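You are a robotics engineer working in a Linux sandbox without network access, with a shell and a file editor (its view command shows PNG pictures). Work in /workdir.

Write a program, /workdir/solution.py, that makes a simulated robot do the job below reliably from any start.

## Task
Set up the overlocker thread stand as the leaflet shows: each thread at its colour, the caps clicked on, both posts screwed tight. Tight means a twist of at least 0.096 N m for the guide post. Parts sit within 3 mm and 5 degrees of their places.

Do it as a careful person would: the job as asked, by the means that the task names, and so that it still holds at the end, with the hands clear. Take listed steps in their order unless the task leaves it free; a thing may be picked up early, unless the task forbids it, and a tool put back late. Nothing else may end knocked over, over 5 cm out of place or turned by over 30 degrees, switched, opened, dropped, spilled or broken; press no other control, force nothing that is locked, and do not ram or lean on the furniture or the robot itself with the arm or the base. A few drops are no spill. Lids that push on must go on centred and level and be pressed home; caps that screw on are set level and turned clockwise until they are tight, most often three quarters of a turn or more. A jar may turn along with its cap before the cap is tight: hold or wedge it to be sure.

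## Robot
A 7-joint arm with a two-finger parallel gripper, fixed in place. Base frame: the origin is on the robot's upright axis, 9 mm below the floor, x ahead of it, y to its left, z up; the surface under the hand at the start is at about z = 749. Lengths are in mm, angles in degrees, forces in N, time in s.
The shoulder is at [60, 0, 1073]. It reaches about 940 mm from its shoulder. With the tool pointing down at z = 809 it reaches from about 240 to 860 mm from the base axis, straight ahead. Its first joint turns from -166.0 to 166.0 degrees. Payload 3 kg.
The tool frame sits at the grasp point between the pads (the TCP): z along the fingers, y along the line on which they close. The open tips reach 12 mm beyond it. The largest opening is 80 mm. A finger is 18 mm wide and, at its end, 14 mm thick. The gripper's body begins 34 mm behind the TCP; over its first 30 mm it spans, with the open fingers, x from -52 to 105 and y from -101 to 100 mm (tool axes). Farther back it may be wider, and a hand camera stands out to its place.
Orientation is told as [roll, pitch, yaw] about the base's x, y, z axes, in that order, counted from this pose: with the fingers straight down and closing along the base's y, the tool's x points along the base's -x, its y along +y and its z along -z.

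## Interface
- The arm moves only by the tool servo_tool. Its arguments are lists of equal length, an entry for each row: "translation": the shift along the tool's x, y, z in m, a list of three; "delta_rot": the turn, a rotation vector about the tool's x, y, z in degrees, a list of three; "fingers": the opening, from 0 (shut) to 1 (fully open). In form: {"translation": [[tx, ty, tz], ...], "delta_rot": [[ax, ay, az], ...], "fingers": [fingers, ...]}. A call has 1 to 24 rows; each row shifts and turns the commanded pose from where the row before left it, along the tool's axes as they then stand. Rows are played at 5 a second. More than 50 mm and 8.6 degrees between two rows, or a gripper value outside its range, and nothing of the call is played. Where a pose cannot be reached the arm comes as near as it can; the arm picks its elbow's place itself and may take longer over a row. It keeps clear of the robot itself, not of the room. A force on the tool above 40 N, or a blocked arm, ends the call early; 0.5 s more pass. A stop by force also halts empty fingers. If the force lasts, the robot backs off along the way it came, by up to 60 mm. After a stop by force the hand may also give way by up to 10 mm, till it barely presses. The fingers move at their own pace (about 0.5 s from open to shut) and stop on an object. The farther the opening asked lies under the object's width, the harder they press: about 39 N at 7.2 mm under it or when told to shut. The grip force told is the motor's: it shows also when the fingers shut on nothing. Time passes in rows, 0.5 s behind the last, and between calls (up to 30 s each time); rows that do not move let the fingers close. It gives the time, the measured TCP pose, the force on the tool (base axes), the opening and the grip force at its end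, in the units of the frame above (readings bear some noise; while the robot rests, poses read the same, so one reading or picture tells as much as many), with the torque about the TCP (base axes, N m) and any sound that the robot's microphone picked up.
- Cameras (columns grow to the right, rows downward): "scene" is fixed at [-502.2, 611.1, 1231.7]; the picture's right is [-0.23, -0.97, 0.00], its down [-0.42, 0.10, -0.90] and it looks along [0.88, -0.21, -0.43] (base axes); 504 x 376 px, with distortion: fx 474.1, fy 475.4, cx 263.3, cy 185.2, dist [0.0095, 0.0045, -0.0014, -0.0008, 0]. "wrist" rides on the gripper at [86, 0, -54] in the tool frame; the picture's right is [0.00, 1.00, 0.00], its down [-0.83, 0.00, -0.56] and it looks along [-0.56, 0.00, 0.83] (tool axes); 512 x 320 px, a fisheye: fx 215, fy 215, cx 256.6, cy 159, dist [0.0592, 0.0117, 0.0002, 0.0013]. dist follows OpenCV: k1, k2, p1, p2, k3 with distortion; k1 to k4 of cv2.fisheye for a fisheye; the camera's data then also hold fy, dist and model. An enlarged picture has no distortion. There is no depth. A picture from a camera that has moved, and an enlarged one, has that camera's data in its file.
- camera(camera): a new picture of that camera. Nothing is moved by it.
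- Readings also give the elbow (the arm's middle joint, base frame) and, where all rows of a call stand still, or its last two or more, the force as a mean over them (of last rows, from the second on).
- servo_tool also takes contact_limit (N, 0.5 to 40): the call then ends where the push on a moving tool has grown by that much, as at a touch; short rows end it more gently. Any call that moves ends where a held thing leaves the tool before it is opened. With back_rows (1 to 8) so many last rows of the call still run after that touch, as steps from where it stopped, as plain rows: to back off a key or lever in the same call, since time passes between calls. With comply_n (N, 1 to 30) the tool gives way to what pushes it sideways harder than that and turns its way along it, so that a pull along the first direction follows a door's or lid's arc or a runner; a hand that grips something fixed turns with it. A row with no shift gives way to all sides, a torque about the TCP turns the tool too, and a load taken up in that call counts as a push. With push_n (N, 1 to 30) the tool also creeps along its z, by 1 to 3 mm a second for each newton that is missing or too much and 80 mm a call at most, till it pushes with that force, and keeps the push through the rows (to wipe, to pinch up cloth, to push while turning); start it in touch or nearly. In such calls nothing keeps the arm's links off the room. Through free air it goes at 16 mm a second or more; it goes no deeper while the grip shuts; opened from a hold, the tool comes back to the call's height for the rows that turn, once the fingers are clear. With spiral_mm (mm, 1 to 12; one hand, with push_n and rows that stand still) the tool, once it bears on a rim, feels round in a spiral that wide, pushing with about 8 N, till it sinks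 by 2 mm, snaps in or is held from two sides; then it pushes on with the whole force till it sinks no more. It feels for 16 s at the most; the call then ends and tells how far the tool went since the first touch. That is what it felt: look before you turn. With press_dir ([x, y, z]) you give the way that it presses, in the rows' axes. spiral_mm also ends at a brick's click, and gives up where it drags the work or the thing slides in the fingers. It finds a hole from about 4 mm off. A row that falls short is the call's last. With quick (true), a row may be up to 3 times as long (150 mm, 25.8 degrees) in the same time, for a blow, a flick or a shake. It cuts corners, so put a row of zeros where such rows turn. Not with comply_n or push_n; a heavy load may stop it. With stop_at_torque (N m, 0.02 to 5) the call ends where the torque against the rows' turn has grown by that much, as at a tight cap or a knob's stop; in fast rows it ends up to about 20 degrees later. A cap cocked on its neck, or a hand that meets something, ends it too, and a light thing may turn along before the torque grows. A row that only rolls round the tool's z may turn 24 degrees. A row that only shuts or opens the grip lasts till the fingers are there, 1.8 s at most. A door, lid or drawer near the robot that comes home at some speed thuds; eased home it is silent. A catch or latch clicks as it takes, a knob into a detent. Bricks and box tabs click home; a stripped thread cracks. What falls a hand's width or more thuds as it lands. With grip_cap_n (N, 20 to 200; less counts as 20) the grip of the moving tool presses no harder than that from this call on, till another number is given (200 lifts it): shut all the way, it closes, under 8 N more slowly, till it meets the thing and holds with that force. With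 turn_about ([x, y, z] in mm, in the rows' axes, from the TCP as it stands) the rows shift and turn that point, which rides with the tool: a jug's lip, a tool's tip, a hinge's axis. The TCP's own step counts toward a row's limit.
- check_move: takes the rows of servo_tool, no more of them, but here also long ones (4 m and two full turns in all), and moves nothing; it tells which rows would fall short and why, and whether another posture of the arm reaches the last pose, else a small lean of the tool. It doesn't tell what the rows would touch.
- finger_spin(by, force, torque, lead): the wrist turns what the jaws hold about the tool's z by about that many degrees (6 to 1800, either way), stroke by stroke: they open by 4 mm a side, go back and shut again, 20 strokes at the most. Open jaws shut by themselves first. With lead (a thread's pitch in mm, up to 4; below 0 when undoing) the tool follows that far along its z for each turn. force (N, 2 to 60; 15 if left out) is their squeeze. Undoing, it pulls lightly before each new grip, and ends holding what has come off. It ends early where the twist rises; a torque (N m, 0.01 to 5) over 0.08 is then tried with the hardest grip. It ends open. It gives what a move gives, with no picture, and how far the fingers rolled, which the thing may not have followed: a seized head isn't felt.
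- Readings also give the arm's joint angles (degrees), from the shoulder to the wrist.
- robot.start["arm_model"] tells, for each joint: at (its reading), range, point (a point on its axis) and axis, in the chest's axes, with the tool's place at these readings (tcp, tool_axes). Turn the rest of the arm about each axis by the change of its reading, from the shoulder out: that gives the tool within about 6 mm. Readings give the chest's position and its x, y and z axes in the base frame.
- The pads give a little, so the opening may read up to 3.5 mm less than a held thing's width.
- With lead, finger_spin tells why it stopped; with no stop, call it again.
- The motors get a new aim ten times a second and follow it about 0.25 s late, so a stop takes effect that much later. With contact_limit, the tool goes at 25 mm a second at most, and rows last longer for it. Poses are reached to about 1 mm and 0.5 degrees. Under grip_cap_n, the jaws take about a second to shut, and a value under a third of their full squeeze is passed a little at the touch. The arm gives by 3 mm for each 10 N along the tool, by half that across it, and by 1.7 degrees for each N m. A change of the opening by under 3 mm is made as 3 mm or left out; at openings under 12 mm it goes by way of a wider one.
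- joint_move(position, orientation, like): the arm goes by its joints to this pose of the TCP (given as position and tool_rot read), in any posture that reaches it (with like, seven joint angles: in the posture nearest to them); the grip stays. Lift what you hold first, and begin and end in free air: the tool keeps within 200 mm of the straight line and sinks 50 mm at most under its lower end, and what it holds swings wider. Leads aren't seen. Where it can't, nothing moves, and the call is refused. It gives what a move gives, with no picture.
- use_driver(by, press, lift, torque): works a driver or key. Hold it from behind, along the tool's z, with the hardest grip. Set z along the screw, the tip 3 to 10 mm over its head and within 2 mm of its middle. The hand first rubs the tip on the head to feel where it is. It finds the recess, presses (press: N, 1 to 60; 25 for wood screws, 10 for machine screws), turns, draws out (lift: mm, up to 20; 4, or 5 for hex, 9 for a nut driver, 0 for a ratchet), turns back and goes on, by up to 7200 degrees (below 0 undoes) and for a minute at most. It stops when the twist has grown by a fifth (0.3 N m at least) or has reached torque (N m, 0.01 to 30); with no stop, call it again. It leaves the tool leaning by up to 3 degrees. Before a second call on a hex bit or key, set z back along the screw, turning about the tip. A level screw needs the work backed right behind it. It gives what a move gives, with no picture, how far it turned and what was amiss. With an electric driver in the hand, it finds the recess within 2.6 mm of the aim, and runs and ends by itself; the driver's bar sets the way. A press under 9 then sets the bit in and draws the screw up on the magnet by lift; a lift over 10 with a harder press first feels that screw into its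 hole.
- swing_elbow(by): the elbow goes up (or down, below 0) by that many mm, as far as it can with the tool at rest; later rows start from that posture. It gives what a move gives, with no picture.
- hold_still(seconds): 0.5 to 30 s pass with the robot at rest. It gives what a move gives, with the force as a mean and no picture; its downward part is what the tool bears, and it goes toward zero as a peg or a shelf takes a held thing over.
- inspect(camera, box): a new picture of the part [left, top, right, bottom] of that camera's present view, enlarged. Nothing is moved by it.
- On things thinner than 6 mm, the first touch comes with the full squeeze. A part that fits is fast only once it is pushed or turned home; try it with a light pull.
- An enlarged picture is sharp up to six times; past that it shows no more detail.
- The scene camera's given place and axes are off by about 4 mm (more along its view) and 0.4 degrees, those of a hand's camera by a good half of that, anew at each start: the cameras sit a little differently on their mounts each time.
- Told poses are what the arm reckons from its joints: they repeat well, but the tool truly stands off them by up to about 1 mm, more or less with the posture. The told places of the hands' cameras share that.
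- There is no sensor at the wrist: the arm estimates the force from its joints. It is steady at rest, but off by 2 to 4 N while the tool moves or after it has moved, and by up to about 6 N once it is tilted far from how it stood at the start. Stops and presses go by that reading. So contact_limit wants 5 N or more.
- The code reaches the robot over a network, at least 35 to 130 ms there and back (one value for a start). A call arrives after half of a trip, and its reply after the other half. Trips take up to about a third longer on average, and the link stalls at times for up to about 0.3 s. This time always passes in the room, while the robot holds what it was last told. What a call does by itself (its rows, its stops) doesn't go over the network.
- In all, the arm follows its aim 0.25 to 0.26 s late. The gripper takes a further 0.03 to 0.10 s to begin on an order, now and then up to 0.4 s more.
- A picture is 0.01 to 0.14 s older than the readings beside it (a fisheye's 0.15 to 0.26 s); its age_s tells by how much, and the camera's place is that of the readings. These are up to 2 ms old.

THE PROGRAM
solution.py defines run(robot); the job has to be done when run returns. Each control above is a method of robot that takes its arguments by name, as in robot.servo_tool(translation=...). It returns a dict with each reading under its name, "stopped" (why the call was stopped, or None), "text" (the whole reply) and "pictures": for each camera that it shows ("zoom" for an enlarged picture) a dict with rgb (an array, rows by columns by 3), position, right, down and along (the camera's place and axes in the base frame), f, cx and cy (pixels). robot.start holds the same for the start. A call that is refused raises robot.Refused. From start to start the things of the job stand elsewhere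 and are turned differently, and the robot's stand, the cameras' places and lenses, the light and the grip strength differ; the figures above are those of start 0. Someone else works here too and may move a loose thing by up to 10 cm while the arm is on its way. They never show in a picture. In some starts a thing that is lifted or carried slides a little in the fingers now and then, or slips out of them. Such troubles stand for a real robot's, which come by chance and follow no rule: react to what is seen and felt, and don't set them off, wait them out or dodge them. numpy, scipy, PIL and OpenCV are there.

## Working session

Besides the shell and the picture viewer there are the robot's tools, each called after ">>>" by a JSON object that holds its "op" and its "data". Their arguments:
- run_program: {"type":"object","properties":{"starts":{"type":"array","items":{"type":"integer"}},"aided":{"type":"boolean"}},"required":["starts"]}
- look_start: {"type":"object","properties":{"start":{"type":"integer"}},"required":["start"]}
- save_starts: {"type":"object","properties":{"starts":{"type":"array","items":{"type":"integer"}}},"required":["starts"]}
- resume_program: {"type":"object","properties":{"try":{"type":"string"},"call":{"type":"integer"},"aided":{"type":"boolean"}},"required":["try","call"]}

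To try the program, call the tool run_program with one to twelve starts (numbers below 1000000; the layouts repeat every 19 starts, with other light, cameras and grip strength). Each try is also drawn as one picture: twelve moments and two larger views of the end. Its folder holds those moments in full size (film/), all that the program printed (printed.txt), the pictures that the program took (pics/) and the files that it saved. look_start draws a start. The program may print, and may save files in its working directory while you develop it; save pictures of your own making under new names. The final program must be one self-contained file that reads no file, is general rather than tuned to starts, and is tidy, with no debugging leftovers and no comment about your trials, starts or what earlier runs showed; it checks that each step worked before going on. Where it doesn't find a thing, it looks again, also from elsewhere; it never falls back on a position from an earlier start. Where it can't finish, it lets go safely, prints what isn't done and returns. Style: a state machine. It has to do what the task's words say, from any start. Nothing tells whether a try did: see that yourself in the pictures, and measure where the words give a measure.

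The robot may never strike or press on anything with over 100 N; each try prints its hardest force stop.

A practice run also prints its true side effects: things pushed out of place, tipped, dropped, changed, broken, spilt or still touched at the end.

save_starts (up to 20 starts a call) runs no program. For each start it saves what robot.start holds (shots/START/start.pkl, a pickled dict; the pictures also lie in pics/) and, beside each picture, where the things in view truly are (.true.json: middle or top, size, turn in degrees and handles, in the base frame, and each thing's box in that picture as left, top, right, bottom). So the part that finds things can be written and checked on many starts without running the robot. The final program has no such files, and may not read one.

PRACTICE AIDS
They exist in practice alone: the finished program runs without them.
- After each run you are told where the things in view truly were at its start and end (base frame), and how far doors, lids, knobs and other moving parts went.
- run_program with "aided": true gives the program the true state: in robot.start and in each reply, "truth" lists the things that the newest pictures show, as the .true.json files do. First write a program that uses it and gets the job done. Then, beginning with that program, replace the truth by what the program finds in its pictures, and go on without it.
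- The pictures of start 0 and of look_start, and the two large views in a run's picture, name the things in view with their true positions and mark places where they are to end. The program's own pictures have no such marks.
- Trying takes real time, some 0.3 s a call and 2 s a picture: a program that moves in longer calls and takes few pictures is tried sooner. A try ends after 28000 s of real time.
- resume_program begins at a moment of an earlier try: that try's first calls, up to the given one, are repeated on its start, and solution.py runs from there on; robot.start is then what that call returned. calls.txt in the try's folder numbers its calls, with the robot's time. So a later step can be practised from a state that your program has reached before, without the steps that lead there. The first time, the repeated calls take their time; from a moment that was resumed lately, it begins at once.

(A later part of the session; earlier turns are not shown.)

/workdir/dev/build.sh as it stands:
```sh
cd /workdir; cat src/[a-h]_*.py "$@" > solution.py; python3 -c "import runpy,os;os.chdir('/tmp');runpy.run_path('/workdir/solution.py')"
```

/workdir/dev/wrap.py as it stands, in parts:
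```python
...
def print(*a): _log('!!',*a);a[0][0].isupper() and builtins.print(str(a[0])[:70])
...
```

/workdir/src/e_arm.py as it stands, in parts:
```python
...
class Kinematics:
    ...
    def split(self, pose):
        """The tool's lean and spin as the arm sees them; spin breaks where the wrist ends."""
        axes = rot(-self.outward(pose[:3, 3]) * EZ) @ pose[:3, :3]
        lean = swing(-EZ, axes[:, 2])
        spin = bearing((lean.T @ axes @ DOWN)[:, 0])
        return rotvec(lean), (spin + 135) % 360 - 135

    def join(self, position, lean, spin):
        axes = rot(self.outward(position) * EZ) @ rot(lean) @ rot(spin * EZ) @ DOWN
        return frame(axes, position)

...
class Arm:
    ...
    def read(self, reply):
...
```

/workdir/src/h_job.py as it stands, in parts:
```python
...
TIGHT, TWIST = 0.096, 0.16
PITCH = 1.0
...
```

```bash
cd /workdir && ls runs/032_start207 && head -c 1500 runs/032_start207/calls.txt; echo; for s in 200 201 202 203 204 205 206 207 208 209; do echo $s $(grep -ci "snap\|click" runs/032_start$s/calls.txt); done; cat dev/wrap.py | head -120
```

```text
calls.txt
film
film.png
pics
printed.txt
solution.py
1 0.8 s servo_tool
2 4.6 s servo_tool
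3 4.8 s inspect
4 7.0 s servo_tool
5 7.1 s inspect
6 11.1 s servo_tool
7 11.2 s inspect
8 15.2 s servo_tool
9 15.3 s inspect
10 18.2 s servo_tool
11 18.4 s inspect
12 22.1 s servo_tool
13 22.3 s inspect
14 26.2 s servo_tool
15 26.4 s inspect
16 28.9 s servo_tool
17 29.1 s inspect
18 30.4 s servo_tool
19 35.9 s servo_tool
20 38.3 s servo_tool
21 38.5 s inspect
22 40.1 s servo_tool
23 40.3 s inspect
24 42.7 s servo_tool
25 42.9 s inspect
26 44.5 s servo_tool
27 44.6 s inspect
28 47.1 s servo_tool
29 47.2 s inspect
30 48.9 s servo_tool
31 49.0 s inspect
32 51.5 s servo_tool
33 51.6 s inspect
34 53.3 s servo_tool
35 53.4 s inspect
36 55.8 s servo_tool
37 56.0 s inspect
38 57.6 s servo_tool
39 57.8 s inspect
40 60.2 s servo_tool
41 60.4 s inspect
42 62.0 s servo_tool
43 62.1 s inspect
44 65.0 s servo_tool
45 65.2 s inspect
46 66.8 s servo_tool
47 66.9 s inspect
48 69.6 s servo_tool
49 69.7 s inspect
50 71.4 s servo_tool
51 71.5 s inspect
52 74.2 s servo_tool
53 74.3 s inspect
54 76.0 s servo_tool
55 76.2 s inspect
56 78.8 s servo_tool
57 79.0 s inspect
58 80.6 s servo_tool
59 80.7 s inspect
60 83.4 s servo_tool
61 83.5 s inspect
62 85.2 s servo_tool
63 85.3 s inspect
64 88.0 s servo_tool
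65 88.1 s inspect
66 89.8 s servo_tool
67 89.9 s inspect
68 92.6 s servo_tool
69 92.8 s inspect
70 94.4 s servo_tool
71 94.6 s inspect
72 126.2 s servo_tool
73 130.2 s servo_tool
74 133.5 s joint_move
75 139.1 s servo_tool
76 141.2 s servo_tool
77 141.3 s insp
200 0
201 0
202 0
203 0
204 0
205 0
206 0
207 0
208 0
209 0


# ======== development logging
import pickle,time,builtins,traceback
np.set_printoptions(suppress=True,precision=1,linewidth=200)
_F=open('trace.txt','w');_N=[0];_T0=time.time();_J=[]
def _log(*a): builtins.print(*a,file=_F,flush=True)
def print(*a): _log('!!',*a);a[0][0].isupper() and builtins.print(str(a[0])[:70])
def _wrap(cls,name,after=None,before=None):
    f=getattr(cls,name)
    def g(self,*a,**k):
        if before: before(self,*a,**k)
        r=f(self,*a,**k)
        if after: after(self,r,*a,**k)
        return r
    g.__name__=name;setattr(cls,name,g)
def _ps(p): return 'None' if p is None else f'{p[:3,3]} t{angle(p[:3,2],EZ):.1f}'
def _snapshot(j):
    w=j.world
    return dict(zone=w.zone and w.zone.bounds,foot=w.foot,table=w.table,leaflet=w.leaflet,clutter=w.clutter,spots=w.spots,mount=j.arm.mount,cast=j.arm.cast,top=w.top and w.top.bounds,parts=[(p.pose,w.seats.index(p.seat) if p.seat else None) for p in w.parts],seats=[(s.fast,s.done) for s in w.seats],part=w.parts.index(j.part) if j.part else None,seat=w.seats.index(j.seat) if j.seat else None,grasp=tuple(j.grasp) if j.grasp else None,tool=j.arm.pose,call=_N[0])
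_S=open('states.pkl','wb');_V=open('views.pkl','wb')
for _n in 'find_foot calibrate survey search refind_foot choose look pick make_room coax set_down carry insert verify press screw recover review leave'.split():
    _wrap(Job,_n,before=lambda j,_n=_n:(_log(f'{_n.upper()} c{_N[0]} t{j.arm.t:.0f} r{time.time()-_T0:.0f}',j.part.kind.name if j.part else '',j.world.seats.index(j.seat) if j.seat else '',[p.kind.name for p in j.world.lost()] if _n=='search' else ''),pickle.dump((_n,_snapshot(j)),_S),_S.flush()))
_wrap(Arm,'read',after=lambda a,r,reply:(setattr(a,'t',reply['time']),setattr(a,'joints',np.array(reply['joint angles'])),reply.get('heard') and _log('   heard',reply['heard'])))
_wrap(Arm,'inspect',after=lambda a,v,*x,**k:(pickle.dump((_N[0],{k:x for k,x in v.__dict__.items() if k not in('cache','rgb')}),_V),_V.flush()))
_wrap(Arm,'probe',after=lambda a,r,p,*x,**k:_log('   probe',r,'left',(a.pose-p)[:3,3],'F',a.force))
_wrap(Arm,'spin',after=lambda a,r,*x,**k:_log('   spin',r,a.pose[:3,3],a.force))
_wrap(Job,'close_on',before=lambda j,m:_log('   grasp',_ps(j.part.pose),f'cost {m.cost:.0f} pitch {m.grasp.pitch} w {m.grasp.width:.1f}',j.model.split(m.tool)),after=lambda j,r,m:_log('   gap',j.arm.gap,j.grasp.held[:3,3]))
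_wrap(Job,'track_held',before=lambda j,**k:_J.append(j.grasp.held),after=lambda j,r,**k:_log(f'   held s{max(_SUP[-5:][-2:]):.2f} moved {norm((_J[-1]-j.grasp.held)[:3,3]):.1f}',j.grasp.held[:3,3],j.grasp.held[:3,2]*57.3,j.arm.gap))
_wrap(Job,'track_foot',before=lambda j,*a:_J.append(j.world.foot),after=lambda j,r,*a:_log(f'   foot s{_SUP[-1]:.2f}',(j.world.foot-_J[-1])[:3,3],f'{rotvec(inv(_J[-1])@j.world.foot)[2]:.2f}'))
_wrap(World,'rise_on',after=lambda w,r,s,v:_log(f'   rise {s.kind.name} s{_SUP[-1]:.2f}',r if r is None else round(r,1),_ps(inv(w.foot@s.local)@_LP[0])))
_wrap(Part,'lose',before=lambda p:_log('   LOSE',p.kind.name,_ps(p.pose),np.array(_SUP[-4:])*100))
_wrap(Arm,'lift_elbow',before=lambda a:_J.append((_N[0],a.joints,a.t,a.pose)),after=lambda a,r:_N[0]>_J[-1][0] and _log('   elbow',_J[-1][1][:3],a.joints[:3],f'{a.t-_J[-1][2]:.1f}s {apart(a.pose,_J[-1][3]):.1f}'))
_wrap(Arm,'nudge',after=lambda a,r,o:_log('   nudge',o,a.pose[2,3],a.force,r or ''))
_wrap(Arm,'play',after=lambda a,r,*x,**k:r and ('contact_limit' not in k or '40' in r) and _log('   STOP',r,a.force))
_wrap(Job,'rise',after=lambda j,r:r>j.part.kind.entry-6.8 and _log('   tip',((j.arm.pose@j.grasp.held-j.home(j.seat)@shift(r*EZ))[:3,3]@j.arm.pose[:3,:3])[:2],round(r-j.part.kind.entry,1),j.part.kind.name))
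_wrap(Arm,'unwind',before=lambda a,p:_log('   UNWIND',a.joints,a.pose[:3,3]),after=lambda a,r,p:_log('   unwound',a.joints))
def _tr(j,r,*a,**k):
    q=j.model.solve([j.arm.pose])[0][0]
    if np.abs(q-j.arm.joints)[4:].max()>25: _log('   POSTURE',j.arm.joints,q)
_wrap(Job,'travel',after=_tr)
_SUP=[];_LP=[0];_support=support
def support(sh,p,*a,**k): _SUP.append(_support(sh,p,*a,**k));_LP[0]=p;return _SUP[-1]
_detect=detect
def detect(kind,*a,**k):
    r=_detect(kind,*a,**k);_log('   detect',kind.name,a[-1],[f'{s:.2f} '+_ps(p) for s,p in r]);return r
class _R:
    def __init__(s,r): s.r=r;s.start=r.start;s.Refused=r.Refused
    def __getattr__(s,n):
        def f(**k): _N[0]+=1;return getattr(s.r,n)(**k)
        return f
def run(robot):
    pickle.dump(robot.start,open('start.pkl','wb'))
    try: Job(_R(robot)).run()
    except Exception: _log(traceback.format_exc());raise
    import resource;_log('rss',resource.getrusage(resource.RUSAGE_SELF).ru_maxrss//1024,'cpu',time.process_time())
```

View /workdir/runs/032_start207/film.png

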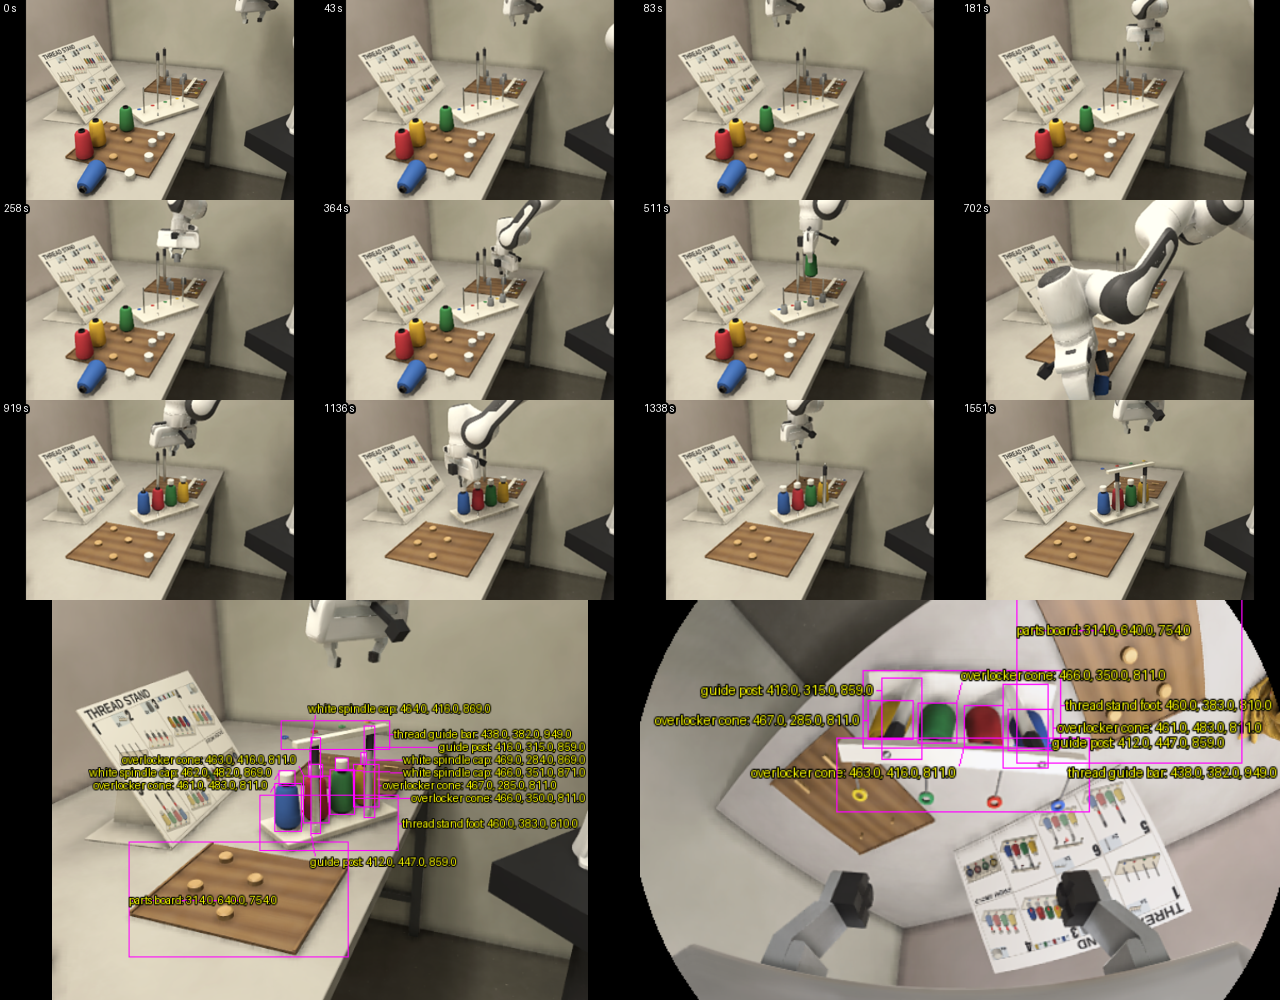

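```bash
cd /workdir && python3 - <<'EOF'
for s,(a,b) in {207:(780,1200),202:(650,1100)}.items():
    L=[l.split() for l in open(f'runs/032_start{s}/calls.txt')]
    out=[];p=0
    for l in L:
        t=float(l[1])
        if a<t<b: out.append((f'[{l[0]}]' if l[3]=='inspect' else f'{t-p:.1f}')+('' if l[3] in('inspect','servo_tool') else l[3]))
        p=t
    print(s,' '.join(out))
EOF
ls runs/032_start207/pics | head -5; ls runs/032_start207/pics | wc -l; grep -h "heard" runs/029*/trace.txt runs/026*/trace.txt runs/030*/trace.txt | sort | uniq -c
```

```text
207 5.4 2.3 [439] [440] 3.3 1.4swing_elbow 1.6 [444] [445] 3.9 1.7 [448] 0.9 3.3 1.6 1.5 5.7 2.9 1.7 [456] [457] 1.6 [459] 1.4 1.8 2.3 1.9 1.4 2.5 1.7 [467] [468] 3.3 1.7 [471] [472] 2.2 2.5 1.5 2.8 1.2 1.3 1.2 1.3 1.2 1.2 0.9 2.5 1.6 [486] [487] 3.4 1.7 [490] [491] 4.8 2.3 [494] [495] 3.3 1.7 [498] [499] 3.1 1.6 [502] 0.9 3.0 1.6 1.5 5.3 1.7 [509] [510] 2.0 [512] 1.3 1.9 2.2 1.7 1.4 2.3 1.7 [520] [521] 3.4 1.6 [524] [525] 2.2 3.6 1.4 2.8 1.3 0.9 2.5 1.6 [534] [535] 3.3 1.7 [538] [539] 4.8 2.3 [542] [543] 3.3 1.7 [546] [547] 3.7 1.6 [550] 0.8 3.1 1.6 1.5 5.8 0.8 1.6 [558] [559] 1.6 [561] 1.4 1.8 2.0 2.3 1.5 2.0 1.7 [569] [570] 3.3 1.7 [573] [574] 2.2 1.5 1.5 2.9 1.2 1.3 1.2 1.2 1.3 1.3 1.2 0.9 2.6 1.7 [589] [590] 3.4 1.6 [593] [594] 3.5 2.2 [597] [598] 3.4 1.6 [601] [602] 3.9 1.6 [605] 0.8 3.1 1.6 1.5 2.0 1.2 1.3 3.2 2.5 1.7 [616] 3.3 1.8 [619] 3.3 1.7 [622] 12.1 1.7 [625] [626] 3.4 1.6 [629] [630] 3.9 1.8 [633] 0.9 3.1 1.6 1.5 4.7 1.7 [640] [641] 1.9 [643] 1.3 1.9 1.9 1.7 1.5 2.5 1.7 [651] [652] 3.3 1.7 [655] [656] 2.2 3.3 1.5 3.0 1.2 1.3 1.2 1.3 1.3 1.2 1.3 1.2 1.2 0.9 2.5 1.7 [673] [674] 3.4 1.7 [677] [678] 6.6 1.6 [681] [682] 3.4 1.3swing_elbow 1.6 [686] [687] 6.9 1.7 [690] 0.9 5.1 2.0 1.5 5.8 1.0
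202 1.7 1.5 4.1 1.7 [386] [387] 1.6 [389] 1.4 1.8 2.1 2.7 1.4 2.5 1.7 [397] [398] 3.3 1.7 [401] [402] 2.2 3.3 1.5 2.9 1.2 1.3 1.2 1.3 1.3 1.2 1.3 0.9 2.7 1.7 [417] [418] 3.4 1.7 [421] [422] 4.6 2.3 [425] [426] 3.4 1.2swing_elbow 1.6 [430] [431] 6.9 1.6 1.7 [435] 0.8 3.1 1.7 1.4 5.4 1.1swing_elbow 1.7 [443] [444] 1.6 [446] 1.3 1.9 2.2 2.1 1.5 2.1 1.6 [454] [455] 3.3 1.7 [458] [459] 2.2 1.8 1.5 2.9 1.2 1.3 1.2 1.3 1.2 1.3 1.2 1.3 0.9 2.5 1.6 [475] [476] 3.3 1.7 [479] [480] 3.9 2.3 [483] [484] 3.4 1.6 [487] [488] 3.8 1.7 [491] 0.9 3.1 1.7 1.4 5.2 1.7 [498] [499] 1.5 [501] 1.3 1.9 2.4 1.8 1.5 2.8 2.5 [509] [510] 3.4 1.6swing_elbow 1.7 [514] [515] 2.3 1.8 1.5 3.1 1.2 0.9 2.6 1.7 [524] [525] 3.4 1.9 [528] [529] 4.3 1.1swing_elbow 2.3 [533] [534] 3.3 1.7 [537] [538] 6.1 1.1swing_elbow 1.7 [542] 0.9 3.5 1.6 1.5 5.8 1.0 1.7 [550] [551] 1.5 [553] 1.4 1.8 2.3 1.6 1.5 2.1 1.6 [561] [562] 3.4 1.6 [565] [566] 2.1 5.6 1.0 1.5 2.9 1.3 1.3 1.2 1.3 1.2 1.3 1.2 0.9 2.7 1.7 [582] [583] 3.3 1.9 [586] [587] 4.9 1.7 [590] [591] 3.5 1.2swing_elbow 1.6 [595] [596] 4.2 1.7 [599] 1.0 4.8 1.7 1.4 4.0 1.6 [606] [607] 1.6 [609] 1.4 1.8 1.3 61.5finger_spin
000_scene.json
000_scene.png
000_wrist.json
000_wrist.png
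003_zoom.json
528
     75    heard snap
     16    heard thud
```

```bash
cd /workdir && python3 - <<'EOF'
import glob,re
for f in sorted(glob.glob('runs/02[3-9]*/trace.txt')+glob.glob('runs/030*/trace.txt')):
    o=[]
    for blk in re.split(r'\n(?=[A-Z])',open(f).read()):
        h=blk.split('\n')[0]
        if ' cap ' in h and h.startswith('INSERT'): o.append('I'+str(blk.count('snap')))
        if h.startswith('PRESS'):
            F=re.findall(r'nudge .*\] [\d.]+ \[.*\s(-?[\d.]+)\s*\]',blk)
            o.append('P'+str(blk.count('snap'))+f'({F[-2] if len(F)>1 else ""})')
    print(f.split('/')[1],' '.join(o))
EOF
cat dev/show.py; cat dev/resume.py
```

```text
023_start20 
023_start23 I0 P1(21.9) I0 P1(19.2) I0 P1(16.5) I0 P1(10.5)
023_start34 I0 P1(17.8) I0 P1(18.4) I0 P1(21.1) I0 P1(15.6)
023_start35 I0 P1(21.8) I0 P1(12.3) I0 P1(20.6)
023_start37 
024_start34 
025_start38 I0 P1(12.7) I0 P1(15.5) I0 P1(19.1) I0 I0 P1(16.1)
025_start41 I0 P1(22.3) I0 P1(14.5) I0 P1(18.9) I0 P1(13.3)
025_start50 I0 P1(21.5) I0 P1(11.5) I0 P1(14.2) I0 P1()
025_start54 I0 P1(14.7) I0 P1(20.6) I0 P1(14.6)
025_start59 I0 P1(16.7) I0 P1(18.5) I0 P1(23.) I0 P1(20.)
026_start102 I0 P1(21.9) I0 P1(13.8) I0 P1(22.4) I0 P1(18.9)
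026_start104 I0 P1(21.5) I0 P1(21.9) I0 P1(16.6) I0 P1(23.1)
026_start107 I0 P1(10.6) I0 P1(17.8) I0 P1(18.4) I0 P1(21.7)
026_start109 
026_start111 I0 P1(15.) I0 P1(18.2) I0 P1(15.6) I0 P1(13.6)
026_start112 I0 P1(15.2) I0 P1(21.4) I0 P1(16.7) I0 P1(17.8)
027_start109 
028_start109 
029_start114 I0 P1(23.) I0 P1(13.9) I0 P1(17.7) I0 P1(16.9)
029_start115 I0 P1(16.1) I0 P1(18.2) I0 P1(11.7) I0 P1(17.2)
029_start116 I0 P1(14.3) I0 P1(14.2) I0 P1(22.9) I0 P1(16.6)
029_start117 I0 P1(10.4) I0 P1(19.3) I0 P1(16.2) I0 P1(16.1)
029_start118 I0 P1() I0 P1(12.8) I0 P1(14.7) I0 P1(17.1)
029_start119 I0 P1(20.) I0 P1(14.6) I0 P1(21.6) I0 P1(18.5)
029_start120 I0 P1(20.4) I0 P1(21.3) I0 P1(19.6) I0 P1(17.9)
030_start122 I0 P1(21.7) I0 P1(15.5) I0 P1(21.9) I0 P1(21.5)
030_start124 I0 P1(11.7) I0 P1(19.8) I0 P1(22.7) I0
030_start125 I0 P1(16.) I0 P1(19.9) I0 P1(12.7) I0 P1(16.2)
030_start127 I0 P1(21.5) I0 P1(20.9) I0 P1(16.) I0 P1(15.9)
030_start129 I0 P1(15.7) I0 P1(22.8) I0 P1(23.6) I0 P1(24.)
030_start132 I0 P1(20.1) I0 P1(26.3) I0 P1(22.7) I0 P1(20.)
030_start133 I0 P1(21.8) I0 P1(19.9) I0 P1(17.4) I0 P1(21.)
exec(open('dev/lib.py').read())
def show(ims,cols=4,H=320):
    ims=[cv2.resize(i,(H,H),interpolation=cv2.INTER_AREA) for i in ims]
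    while len(ims)%cols: ims.append(ims[0]*0)
    cv2.imwrite('/tmp/a.png',np.vstack([np.hstack(ims[i:i+cols]) for i in range(0,len(ims),cols)]))
if __name__=='__main__':
    run=sys.argv[1];ims=[]
    for r in sys.argv[2:]:
        lo,hi=map(int,r.split('-'));V=views_of(run,lo,hi)
        ims+=[draw(V[k],[],str(k)) for k in sorted(V)]
    show(ims)

# ======== development: take up an earlier try
def run(robot):
    rn,call,name,stop=open('/workdir/dev/resume.txt').read().split()
    now=dict(robot.start);old=pickle.load(open(f'/workdir/runs/{rn}/start.pkl','rb'));pickle.dump(old,open('start.pkl','wb'))
    F=open(f'/workdir/runs/{rn}/states.pkl','rb')
    while 1:
        n,d=pickle.load(F)
        if d['call']>=int(call):break
    R=_R(robot);R.start=old;j=Job(R);w=j.world;j.arm.read(now);_N[0]=int(call)
    for k in 'foot table leaflet clutter spots'.split(): setattr(w,k,d[k])
    j.arm.mount=d['mount'];j.arm.cast=d.get('cast')
    for p,(pose,s) in zip(w.parts,d['parts']):
        p.pose=pose
        if pose is None: p.hint=d['tool'][:3,3]
        if s is not None: w.seats[s].fill(p)
    for s,(f,dn) in zip(w.seats,d['seats']): s.fast,s.done=f,dn
    j.part=None if d['part'] is None else w.parts[d['part']];j.seat=None if d['seat'] is None else w.seats[d['seat']]
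    j.grasp=d['grasp'] and Grasp(*d['grasp']);j.origin=j.arm.pose
    if j.grasp: j.arm.opening=0
    w.zone=Zone.__new__(Zone);w.zone.bounds=d['zone']
    w.top=Zone((np.vstack([apply(p,s.skin[::9]) for s,p in w.things() if s is not LEAFLET]),TILE),(w.spots[0],TILE))
    j.find_foot=getattr(j,name);ch=j.choose
    def choose():
        if sum(s.done for s in w.seats)>=int(stop): return None
        return ch()
    j.choose=choose
    try: j.run()
    except Exception: _log(traceback.format_exc());raise
```

```bash
cd /workdir && cp solution.py dev/clean_032.py && cat > dev/x_press.py <<'EOF'

def run(robot):
    import pickle
    print(robot.start["text"][:900])
    def caps():
        r=robot.camera(camera="scene")
        print([ (t.get('middle')) for t in r["truth"] if 'cap' in str(t.get('name'))] if isinstance(r["truth"],list) else str(r["truth"])[:600])
    def dz(d,n=3,**k):
        r=robot.servo_tool(translation=[[0,0,d/1000]]+[[0,0,0]]*(n-1),delta_rot=[[0,0,0]]*n,fingers=[0]*n,**k)
        print(d,r["position"][2],r["force"][2],r.get("heard"),r["stopped"]);return r
    caps()
    dz(-8);caps()
    dz(5)
    for i in range(14):
        r=dz(1.5)
        if r["force"][2]>33 or r["stopped"]:break
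    caps()
    dz(-20);caps()
EOF
sh dev/build.sh dev/x_press.py; grep -A14 "^PRESS" runs/029_start118/trace.txt | head -42
```

```text
PRESS c443 t724 r740 cap 8 
   heard snap
   probe True left [ 0.4 -0.   5.8] F [ 0.6 -0.6  0.9]
   nudge [0. 0. 8.] 884.9 [-0.3 -1.1 -1.1] 
VERIFY c449 t735 r748 cap 8 
   elbow [ 92.9 -19.6 -41.3] [ 83.5 -17.3 -31.5] 1.1s 0.4
   foot s0.94 [ 0.  -0.1 -0.3] -0.01
   rise cap s0.95 1.5 [-0.2  0.2  1.5] t0.2
CHOOSE c458 t746 r755 cap 8 
LOOK c458 t746 r757 cap 9 
   elbow [115.9  20.3 -41.6] [105.7  17.7 -31.5] 1.2s 0.5
PICK c467 t759 r766 cap 9 
   grasp [203.4 519.6 736.4] t0.2 cost 0 pitch 0 w 27.8 (array([ 0.2, -0.1,  0. ]), np.float64(69.74296278225515))
   elbow [100.   32.5 -22.6] [ 90.5  30.7 -13.9] 1.2s 0.7
   probe False left [-0.  -0.5  0.2] F [-0.5 -0.9  1.5]
--
PRESS c494 t797 r801 cap 9 
   probe True left [ 0.3 -0.1  6. ] F [-0.9  0.1  0.5]
   nudge [-0.  -0.  -1.5] 877.3 [-1.2 -0.9  4.8] 
   nudge [-0.  -0.  -1.5] 877.2 [-0.1 -2.7  7.3] 
   nudge [-0.  -0.  -1.5] 877.1 [-2.3 -2.5  9.8] 
   heard snap
   nudge [-0.  -0.  -1.5] 875.9 [-2.2 -4.4 12.8] 
   nudge [ 0.  0. 14.] 885.1 [ 0.8 -0.4 -0.3] 
VERIFY c504 t813 r818 cap 9 
   foot s0.85 [0.1 0.1 0.1] 0.03
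   rise cap s0.95 0.5 [-0.1 -0.1  0.5] t0.1
CHOOSE c512 t822 r825 cap 9 
LOOK c512 t822 r826 cap 10 
   elbow [57.6 30.6 30.3] [68.5 28.  19.1] 1.1s 1.5
PICK c521 t835 r834 cap 10 
--
PRESS c548 t875 r872 cap 10 
   probe True left [-0.7  0.   5.9] F [-0.7 -2.   1.6]
   nudge [-0.  -0.  -1.5] 877.3 [-0.8 -2.3  4.8] 
   nudge [-0.  -0.  -1.5] 877.2 [-2.1 -3.7  7.6] 
   nudge [-0.  -0.  -1.5] 877.2 [-2.8 -4.3  9.8] 
   nudge [-0.  -0.  -1.5] 877.0 [-3.9 -5.4 14.1] 
   heard snap
   nudge [-0.  -0.  -1.5] 876.0 [-5.3 -5.4 14.7] 
   nudge [ 0.   0.  15.5] 885.0 [ 1.  -0.4  1.8] 
VERIFY c559 t894 r893 cap 10 
```

>>> {"op": "resume_program", "data": {"try": "032_start207", "call": 529, "aided": true}}

```text
start 207: the program ran to its end; ended at 946 s after 19 calls; force stops 0; side effects: none; picture: runs/033_start207/film.png
truly, at the start (base frame, mm): thread stand foot middle [460.0, 383.0, 810.0], turned 92.0 degrees; grey centring cone middle [688.0, 130.0, 769.0], turned 122.0 degrees; overlocker cone middle [356.0, 710.0, 799.0], turned -52.0 degrees; grey centring cone middle [861.0, 121.0, 763.0], turned -54.0 degrees; overlocker cone middle [396.0, 589.0, 799.0], turned -28.0 degrees; grey centring cone middle [734.0, 82.0, 769.0], turned 143.0 degrees; overlocker cone middle [314.0, 767.0, 799.0], turned 32.0 degrees; grey centring cone middle [715.0, 199.0, 769.0], turned -97.0 degrees; overlocker cone middle [190.0, 785.0, 769.0], turned 46.0 degrees; thread guide bar middle [595.0, 112.0, 765.0], turned -52.0 degrees; white spindle cap middle [158.0, 688.0, 758.0], turned -162.0 degrees; white spindle cap middle [194.0, 608.0, 761.0], turned 36.0 degrees; white spindle cap middle [258.0, 560.0, 761.0], turned -52.0 degrees; white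 spindle cap middle [280.0, 513.0, 761.0], turned 152.0 degrees; guide post middle [711.0, 267.0, 847.0], turned -52.0 degrees; guide post middle [773.0, 189.0, 847.0], turned -52.0 degrees
truly, at the end (base frame, mm): thread stand foot middle [460.0, 383.0, 810.0], turned 92.0 degrees; overlocker cone middle [468.0, 285.0, 811.0], turned 144.0 degrees; overlocker cone middle [466.0, 350.0, 811.0], turned -73.0 degrees; overlocker cone middle [463.0, 416.0, 811.0], turned -172.0 degrees; overlocker cone middle [461.0, 483.0, 811.0], turned 84.0 degrees; thread guide bar middle [595.0, 112.0, 765.0], turned -52.0 degrees; white spindle cap middle [469.0, 284.0, 869.0], turned -177.0 degrees; white spindle cap middle [194.0, 608.0, 761.0], turned 36.0 degrees; white spindle cap middle [467.0, 350.0, 871.0], turned -91.0 degrees; white spindle cap middle [280.0, 513.0, 761.0], turned 152.0 degrees; guide post middle [711.0, 267.0, 847.0], turned -52.0 degrees; guide post middle [773.0, 189.0, 847.0], turned -52.0 degrees; parts board middle [676.0, 175.0, 756.0], turned -52.0 degrees; parts board middle [310.0, 639.0, 754.0], turned -52.0 degrees; leaflet middle [737.0, 621.0, 878.0], turned -45.0 degrees
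time: 926.8
position: [466.4, 350.8, 892.5]
tool_rot: [0.0, -0.4, 93.8]
force: [0.9, 0.9, 3.0]
moment: [0.09, 0.18, -0.17]
finger_gap: 0.0
grip_force: 21.0
joint angles: [52.5, 14.0, -11.6, 130.1, 5.3, 36.0, -56.9]
elbow: [167.1, 113.1, 1360.1]
joints allow a turn about the tool's z of: [210.0, -160.0]
chest position: [0.0, -0.1, 1073.0]
chest axes: [[1.0, 0.0, 0.0], [0.0, 1.0, 0.0], [0.0, 0.0, 1.0]]
heard: snap
stopped in row 11: the force on the tool changed by as much as was asked; the commanded pose now lies on the row's line, as far along as the tool got
[None, None, None, None]
-8 899.9 -0.8 None None
[None, None, None, None]
5 895.5 0.9 None None
1.5 893.6 1.4 None None
1.5 892.5 1.7 None None
1.5 892.4 5.5 None None
1.5 892.3 8.2 None None
1.5 892.3 12.6 None None
1.5 892.2 14.7 None None
1.5 892.2 19.1 None None
1.5 892.2 21.4 None None
1.5 892.2 23.6 None None
1.5 892.1 27.9 None None
1.5 892.1 30.1 None None
1.5 892.1 34.6 None None
[None, None, None, None]
-20 896.7 -0.7 None None
[None, None, None, None]
```

```bash
cd /workdir && cat > dev/x_pull.py <<'EOF'

def run(robot):
    def dz(d,f,n=3,**k):
        r=robot.servo_tool(translation=[[0,0,d/1000]]+[[0,0,0]]*(n-1),delta_rot=[[0,0,0]]*n,fingers=[f]*n,**k)
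        print(d,r["position"][2],r["force"][2],r["finger_gap"],r.get("heard"),r["stopped"]);return r
    dz(-8,0);dz(0,.5,5);dz(24,.5,5);dz(0,0,6)
    for i in range(5):
        r=dz(-1,0)
        if r["force"][2]<-5:break
    dz(0,.5,5);dz(-40,.5)
EOF
sh dev/build.sh dev/x_pull.py; python3 - <<'EOF'
for s,(a,b) in {209:(1050,1700)}.items():
    L=[l.split() for l in open(f'runs/032_start{s}/calls.txt')]
    out=[];p=0
    for l in L:
        t=float(l[1])
        if a<t<b: out.append((f'[{l[0]}]' if l[3]=='inspect' else f'{t-p:.1f}')+('' if l[3] in('inspect','servo_tool') else l[3])+' '.join(l[4:]))
        p=t
    print(s,' '.join(out))
EOF
```

```text
209 1.2 1.2 1.1 1.2 0.8 2.0 1.6 [651] [652] 3.3 1.6 [655] [656] 5.6 1.6 [659] [660] 3.4 1.6 [663] [664] 4.1 1.6 [667] 0.8 5.0 1.6 1.4 5.7 3.0 2.2 [675] [676] 1.9 [678] 1.2 1.8 1.6 66.0finger_spin 32.3finger_spin 10.6finger_spin 1.8 2.8 1.2swing_elbow 1.6 [689] [690] 4.6 1.6 [693] [694] 4.6 1.6 [697] [698] 3.3 1.6 [701] [702] 6.4 1.6 [705] 0.8 4.7 1.6 1.4 5.7 1.4 2.1 [713] [714] 1.5 [716] 1.2 1.8 1.8 [720] 1.3 1.8 1.6 62.7finger_spin 15.3finger_spin 15.0finger_spin 15.0finger_spin 15.0finger_spin 1.4 1.4 1.5 0.9 1.4 0.9 1.6joint_move 2.8 1.1 1.2 1.2 2.0 1.7 4.7joint_move 2.3 1.6 [745] [746] 3.3 1.6 [749] [750] 6.1 1.6 [753] 0.9 4.9 1.6 50.6finger_spin 11.0finger_spin 1.8 3.3 1.6 [762] [763] 3.3 1.6 [766] [767] 5.1 1.6 [770] [771] 3.3 1.6 [774] [775] 5.1 1.6 [778] 0.9 3.0 1.5 1.4 5.7 2.2 1.6 [786] [787] 1.4 [789] 1.3 1.8 1.8 1.7 1.4 2.6 1.6 [797] [798] 3.3 1.6 [801] [802] 2.5 1.6 [805] 3.2 1.6 [808] 3.3 1.6 [811] 4.0 1.6 [814] [815] 3.9 1.6 [818] [819] 3.2 1.6 [822] [823] 3.3 2.0 [826] [827] 3.0 1.6 [830] 3.3 1.6 [833] 3.3 1.2swing_elbow 1.6 [837] 2.2
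```

>>> {"op": "resume_program", "data": {"try": "032_start207", "call": 529}}

```text
start 207: the program ran to its end; ended at 942 s after 9 calls; force stops 0; side effects: none; picture: runs/034_start207/film.png
truly, at the start (base frame, mm): thread stand foot middle [460.0, 383.0, 810.0], turned 92.0 degrees; grey centring cone middle [688.0, 130.0, 769.0], turned 122.0 degrees; overlocker cone middle [356.0, 710.0, 799.0], turned -52.0 degrees; grey centring cone middle [861.0, 121.0, 763.0], turned -54.0 degrees; overlocker cone middle [396.0, 589.0, 799.0], turned -28.0 degrees; grey centring cone middle [734.0, 82.0, 769.0], turned 143.0 degrees; overlocker cone middle [314.0, 767.0, 799.0], turned 32.0 degrees; grey centring cone middle [715.0, 199.0, 769.0], turned -97.0 degrees; overlocker cone middle [190.0, 785.0, 769.0], turned 46.0 degrees; thread guide bar middle [595.0, 112.0, 765.0], turned -52.0 degrees; white spindle cap middle [158.0, 688.0, 758.0], turned -162.0 degrees; white spindle cap middle [194.0, 608.0, 761.0], turned 36.0 degrees; white spindle cap middle [258.0, 560.0, 761.0], turned -52.0 degrees; white spindle cap middle [280.0, 513.0, 761.0], turned 152.0 degrees; guide post middle [711.0, 267.0, 847.0], turned -52.0 degrees; guide post middle [773.0, 189.0, 847.0], turned -52.0 degrees
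truly, at the end (base frame, mm): thread stand foot middle [460.0, 383.0, 810.0], turned 92.0 degrees; overlocker cone middle [468.0, 285.0, 811.0], turned 144.0 degrees; overlocker cone middle [466.0, 350.0, 811.0], turned -73.0 degrees; overlocker cone middle [463.0, 416.0, 811.0], turned -172.0 degrees; overlocker cone middle [461.0, 483.0, 811.0], turned 84.0 degrees; thread guide bar middle [595.0, 112.0, 765.0], turned -52.0 degrees; white spindle cap middle [469.0, 284.0, 869.0], turned -177.0 degrees; white spindle cap middle [194.0, 608.0, 761.0], turned 36.0 degrees; white spindle cap middle [467.0, 350.0, 871.0], turned -90.0 degrees; white spindle cap middle [280.0, 513.0, 761.0], turned 152.0 degrees; guide post middle [711.0, 267.0, 847.0], turned -52.0 degrees; guide post middle [773.0, 189.0, 847.0], turned -52.0 degrees; parts board middle [676.0, 175.0, 756.0], turned -52.0 degrees; parts board middle [310.0, 639.0, 754.0], turned -52.0 degrees; leaflet middle [737.0, 621.0, 878.0], turned -45.0 degrees
-8 900.1 -1.1 0.0 None None
0 900.1 -0.8 40.0 None None
24 876.5 2.6 40.0 None None
0 876.3 2.0 26.7 None None
-1 876.3 0.6 26.7 None None
-1 876.4 -2.5 26.7 None None
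-1 876.4 -5.6 26.7 None None
0 876.3 2.0 39.8 None None
-40 919.2 0.2 39.8 None None
```

```bash
cd /workdir && cat > dev/x_spin.py <<'EOF'

def run(robot):
    def show(r): print(r["time"],r["position"],r["tool_rot"],r["force"],r["finger_gap"],r["joint angles"],r.get("fingers rolled"),r["stopped"])
    show(robot.start)
    for i in range(3):
        r=robot.finger_spin(by=1800,force=20,torque=TWIST,lead=PITCH);show(r)
    print(r["text"])
    robot.camera(camera="scene");robot.camera(camera="wrist")
EOF
sh dev/build.sh dev/x_spin.py; python3 - <<'EOF'
for s,(a,b) in {209:(100,1060)}.items():
    L=[l.split() for l in open(f'runs/032_start{s}/calls.txt')]
    out=[];p=0
    for l in L:
        t=float(l[1])
        if a<t<b: out.append((f'[{l[0]}]' if l[3]=='inspect' else f'{t-p:.1f}')+('' if l[3] in('inspect','servo_tool') else l[3][:2]))
        p=t
    print(s,' '.join(out))
EOF
```

```text
209 32.4 2.2 [74] [75] 3.3 1.6 [78] [79] 3.8 1.6 [82] 0.8 3.4 1.6 1.3 4.7 1.6 [89] [90] 1.5 [92] 1.2 1.8 2.4 1.9 1.8 1.8 2.8 1.6 [101] [102] 5.6 1.6 [105] [106] 5.4 2.0 [109] [110] 3.3 1.6 [113] [114] 3.2 1.6 [117] 0.8 3.4 1.6 1.3 5.7 1.0 1.6 [125] [126] 1.9 [128] 1.3 1.8 2.3 2.2 1.8 1.8 1.8 1.5 [137] [138] 3.3 1.6 [141] [142] 5.5 2.0 [145] [146] 3.3 1.1sw 1.6 [150] [151] 5.0 1.6 [154] 0.8 3.4 1.5 1.4 5.7 2.8 1.5 [162] [163] 1.9 [165] 1.3 1.8 2.4 1.9 1.6 1.8 2.0 1.5 [174] [175] 3.3 1.6 [178] [179] 5.5 2.2 [182] [183] 3.9 1.6 [186] [187] 5.1 2.5 [190] 0.8 3.8 1.6 1.5 5.1 1.6 [197] [198] 1.5 [200] 1.2 1.8 2.4 1.9 1.6 1.8 1.8 1.1sw 1.6 [210] [211] 3.3 1.1sw 1.5 [215] [216] 5.5 2.0 [219] [220] 3.3 1.6 [223] [224] 6.1 1.6 [227] 0.8 4.0 1.6 1.4 4.1 1.5 [234] [235] 1.5 [237] 1.2 1.8 4.6 2.2 1.7 1.8 2.0 1.6 [246] [247] 3.3 1.6 [250] [251] 5.4 2.0 [254] [255] 3.3 1.0sw 1.6 [259] [260] 4.4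 1.5 [263] 0.8 4.0 1.7 1.4 5.3 1.5 [270] [271] [272] 1.5 [274] 1.3 1.8 4.5 2.0 1.8 1.8 2.0 1.6 [283] [284] 3.2 1.6 [287] [288] 4.3 2.0 [291] [292] 3.2 1.6 [295] [296] 3.3 1.6 [299] 1.0 4.0 1.5 1.4 5.5 1.6 [306] [307] 1.6 [309] 1.3 1.8 4.5 2.0 1.6 1.8 2.1 1.6 [318] [319] 3.3 1.6 [322] [323] 4.6 2.0 [326] [327] 3.3 1.1sw 1.6 [331] [332] 6.1 1.6 [335] 0.9 3.9 1.6 1.4 5.7 2.0 1.5 [343] [344] 1.5 [346] 1.3 1.7 4.6 2.0 1.7 1.8 2.9 1.6 [355] [356] 3.2 1.6 [359] [360] 5.6 2.2 [363] [364] 3.3 1.6 [367] [368] 3.0 1.6 [371] 0.8 2.9 1.6 1.4 4.8 1.1 1.4 3.0 2.3 1.6 [382] 3.3 1.6 [385] 5.5 1.8 1.6 [389] 30.0 2.1 [392] [393] 3.3 1.5 [396] [397] 3.0 1.6 [400] 0.8 2.9 1.6 1.4 4.5 1.6 [407] [408] 1.5 [410] 1.3 1.8 2.2 2.2 1.4 2.5 1.6 [418] [419] 3.3 1.2sw 1.6 [423] [424] 2.0 2.5 1.4 2.8 1.2 1.1 1.2 1.2 1.2 1.1 0.8 3.0 1.6 [438] [439] 3.2 1.6 [442] [443] 4.4 2.2 [446] [447] 3.3 1.5 [450] [451] 3.5 1.6 [454] 0.8 3.0 1.5 1.4 5.3 1.5 [461] [462] 1.5 [464] 1.2 1.8 1.9 1.8 1.4 2.2 1.6 [472] [473] 3.3 1.6 [476] [477] 2.1 4.7 1.4 2.8 1.2 1.1 1.2 1.2 1.1 1.2 1.2 0.8 2.2 1.5 [492] [493] 3.3 1.6 [496] [497] 3.7 2.2 [500] [501] 3.3 1.6 [504] [505] 3.3 1.5 [508] 0.8 3.2 1.2 1.3 4.0 3.6 1.6 [516] [517] 3.3 1.6 [520] [521] 6.8 1.5 1.6 [525] 0.8 3.0 1.6 0.8 0.8 1.1 4.0 5.7 1.5 1.6 [536] [537] 1.9 [539] 1.3 1.8 1.9 1.8 1.4 2.0 1.6 [547] [548] 3.2 1.6 [551] [552] 2.1 5.4 1.0 1.4 3.0 1.1 1.2 1.2 1.2 1.1 1.2 0.8 2.1 1.6 [567] [568] 3.2 1.6 [571] [572] 3.5 2.2 [575] [576] 3.3 1.6 [579] [580] 9.0 2.0 2.2 [584] 0.9 3.7 1.6 1.4 1.3 [590] 8.3 0.7 1.6 [594] 1.3 3.3 1.1 1.6 1.4 2.8 1.6 [602] [603] 3.3 1.6 [606] [607] 5.5 1.0sw 1.6 [611] 0.8 3.5 1.6 1.4 5.7 2.5 1.5sw 1.6 [620] [621] 1.5 [623] 1.3 1.7 2.5 1.8 1.4 2.6 1.6 [631] [632] 3.2 1.6 [635] [636] 2.1 3.3 1.4 3.0 1.2 1.1 1.2 1.2 1.2 1.1 1.2 0.8 2.0 1.6 [651] [652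]
```

>>> {"op": "resume_program", "data": {"try": "032_start209", "call": 723}}

```text
start 209: the program ran to its end; ended at 1383 s after 5 calls; force stops 1, the hardest at 40 N; side effects: none; picture: runs/035_start209/film.png
truly, at the start (base frame, mm): thread stand foot middle [347.0, 439.0, 806.0], turned 59.0 degrees; grey centring cone middle [591.0, 183.0, 765.0], turned -163.0 degrees; overlocker cone middle [148.0, 758.0, 795.0], turned -178.0 degrees; grey centring cone middle [604.0, 339.0, 762.0], turned -129.0 degrees; overlocker cone middle [230.0, 703.0, 795.0], turned 110.0 degrees; grey centring cone middle [694.0, 81.0, 765.0], turned -68.0 degrees; overlocker cone middle [272.0, 623.0, 795.0], turned -41.0 degrees; grey centring cone middle [536.0, 305.0, 759.0], turned 41.0 degrees; overlocker cone middle [136.0, 611.0, 795.0], turned 135.0 degrees; thread guide bar middle [565.0, 107.0, 761.0], turned -43.0 degrees; white spindle cap middle [25.0, 614.0, 757.0], turned 125.0 degrees; white spindle cap middle [72.0, 540.0, 757.0], turned 34.0 degrees; white spindle cap middle [110.0, 499.0, 757.0], turned -176.0 degrees; white spindle cap middle [215.0, 546.0, 757.0], turned -12.0 degrees; guide post middle [658.0, 277.0, 843.0], turned -43.0 degrees; guide post middle [731.0, 208.0, 843.0], turned -43.0 degrees
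truly, at the end (base frame, mm): thread stand foot middle [347.0, 439.0, 806.0], turned 59.0 degrees; overlocker cone middle [300.0, 350.0, 807.0], turned 121.0 degrees; overlocker cone middle [333.0, 408.0, 807.0], turned 42.0 degrees; overlocker cone middle [369.0, 465.0, 807.0], turned 42.0 degrees; overlocker cone middle [401.0, 523.0, 807.0], turned -154.0 degrees; thread guide bar middle [565.0, 107.0, 761.0], turned -43.0 degrees; white spindle cap middle [402.0, 522.0, 865.0], turned -176.0 degrees; white spindle cap middle [334.0, 408.0, 865.0], turned 118.0 degrees; white spindle cap middle [368.0, 465.0, 865.0], turned -83.0 degrees; white spindle cap middle [300.0, 352.0, 865.0], turned -99.0 degrees; guide post middle [341.0, 520.0, 855.0], turned 107.0 degrees; guide post middle [273.0, 406.0, 855.0], turned -39.0 degrees; parts board middle [166.0, 613.0, 750.0], turned -41.0 degrees; leaflet middle [585.0, 660.0, 874.0], turned -43.0 degrees
1279.8 [340.8, 519.5, 926.6] [0.1, 0.1, -127.4] [-0.3, -2.3, 0.1] 18.0 [63.8, 17.6, -2.2, 117.9, 0.7, 44.5, -171.5] None stopped in row 5: the force on the tool changed by as much as was asked; the commanded pose now lies on the row's line, as far along as the tool got
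1341.6 [341.0, 519.4, 922.4] [-0.4, 0.8, -68.0] [-0.8, -0.7, 1.2] 29.0 [90.8, 20.8, -30.4, 117.7, 16.0, 45.2, 118.5] 1200.0 None
1372.6 [340.8, 519.5, 921.9] [0.0, -0.6, 114.6] [-1.6, -1.9, -0.2] 28.9 [50.2, 18.3, 11.7, 118.2, -4.6, 43.6, -50.0] 215.0 the twist at the wrist rose to the torque asked for
1383.3 [340.7, 519.6, 921.8] [0.0, -0.6, 109.5] [-0.9, -1.8, 1.0] 29.0 [50.5, 18.3, 11.4, 118.2, -4.5, 43.5, -44.9] 2.0 the twist at the wrist rose to the torque asked for
time: 1383.3
position: [340.7, 519.6, 921.8]
tool_rot: [0.0, -0.6, 109.5]
force: [-0.9, -1.8, 1.0]
mean force: [-0.78, -1.76, 1.02]
moment: [0.18, 0.05, 0.02]
finger_gap: 29.0
grip_force: 0.1
joint angles: [50.5, 18.3, 11.4, 118.2, -4.5, 43.5, -44.9]
elbow: [158.9, 146.1, 1347.9]
chest position: [-0.0, -0.0, 1073.1]
chest axes: [[1.0, 0.0, 0.0], [0.0, 1.0, 0.0], [0.0, 0.0, 1.0]]
stops so far: 1, the hardest at 40 N
fingers rolled: 2.0
strokes: 2
stopped: the twist at the wrist rose to the torque asked for
```

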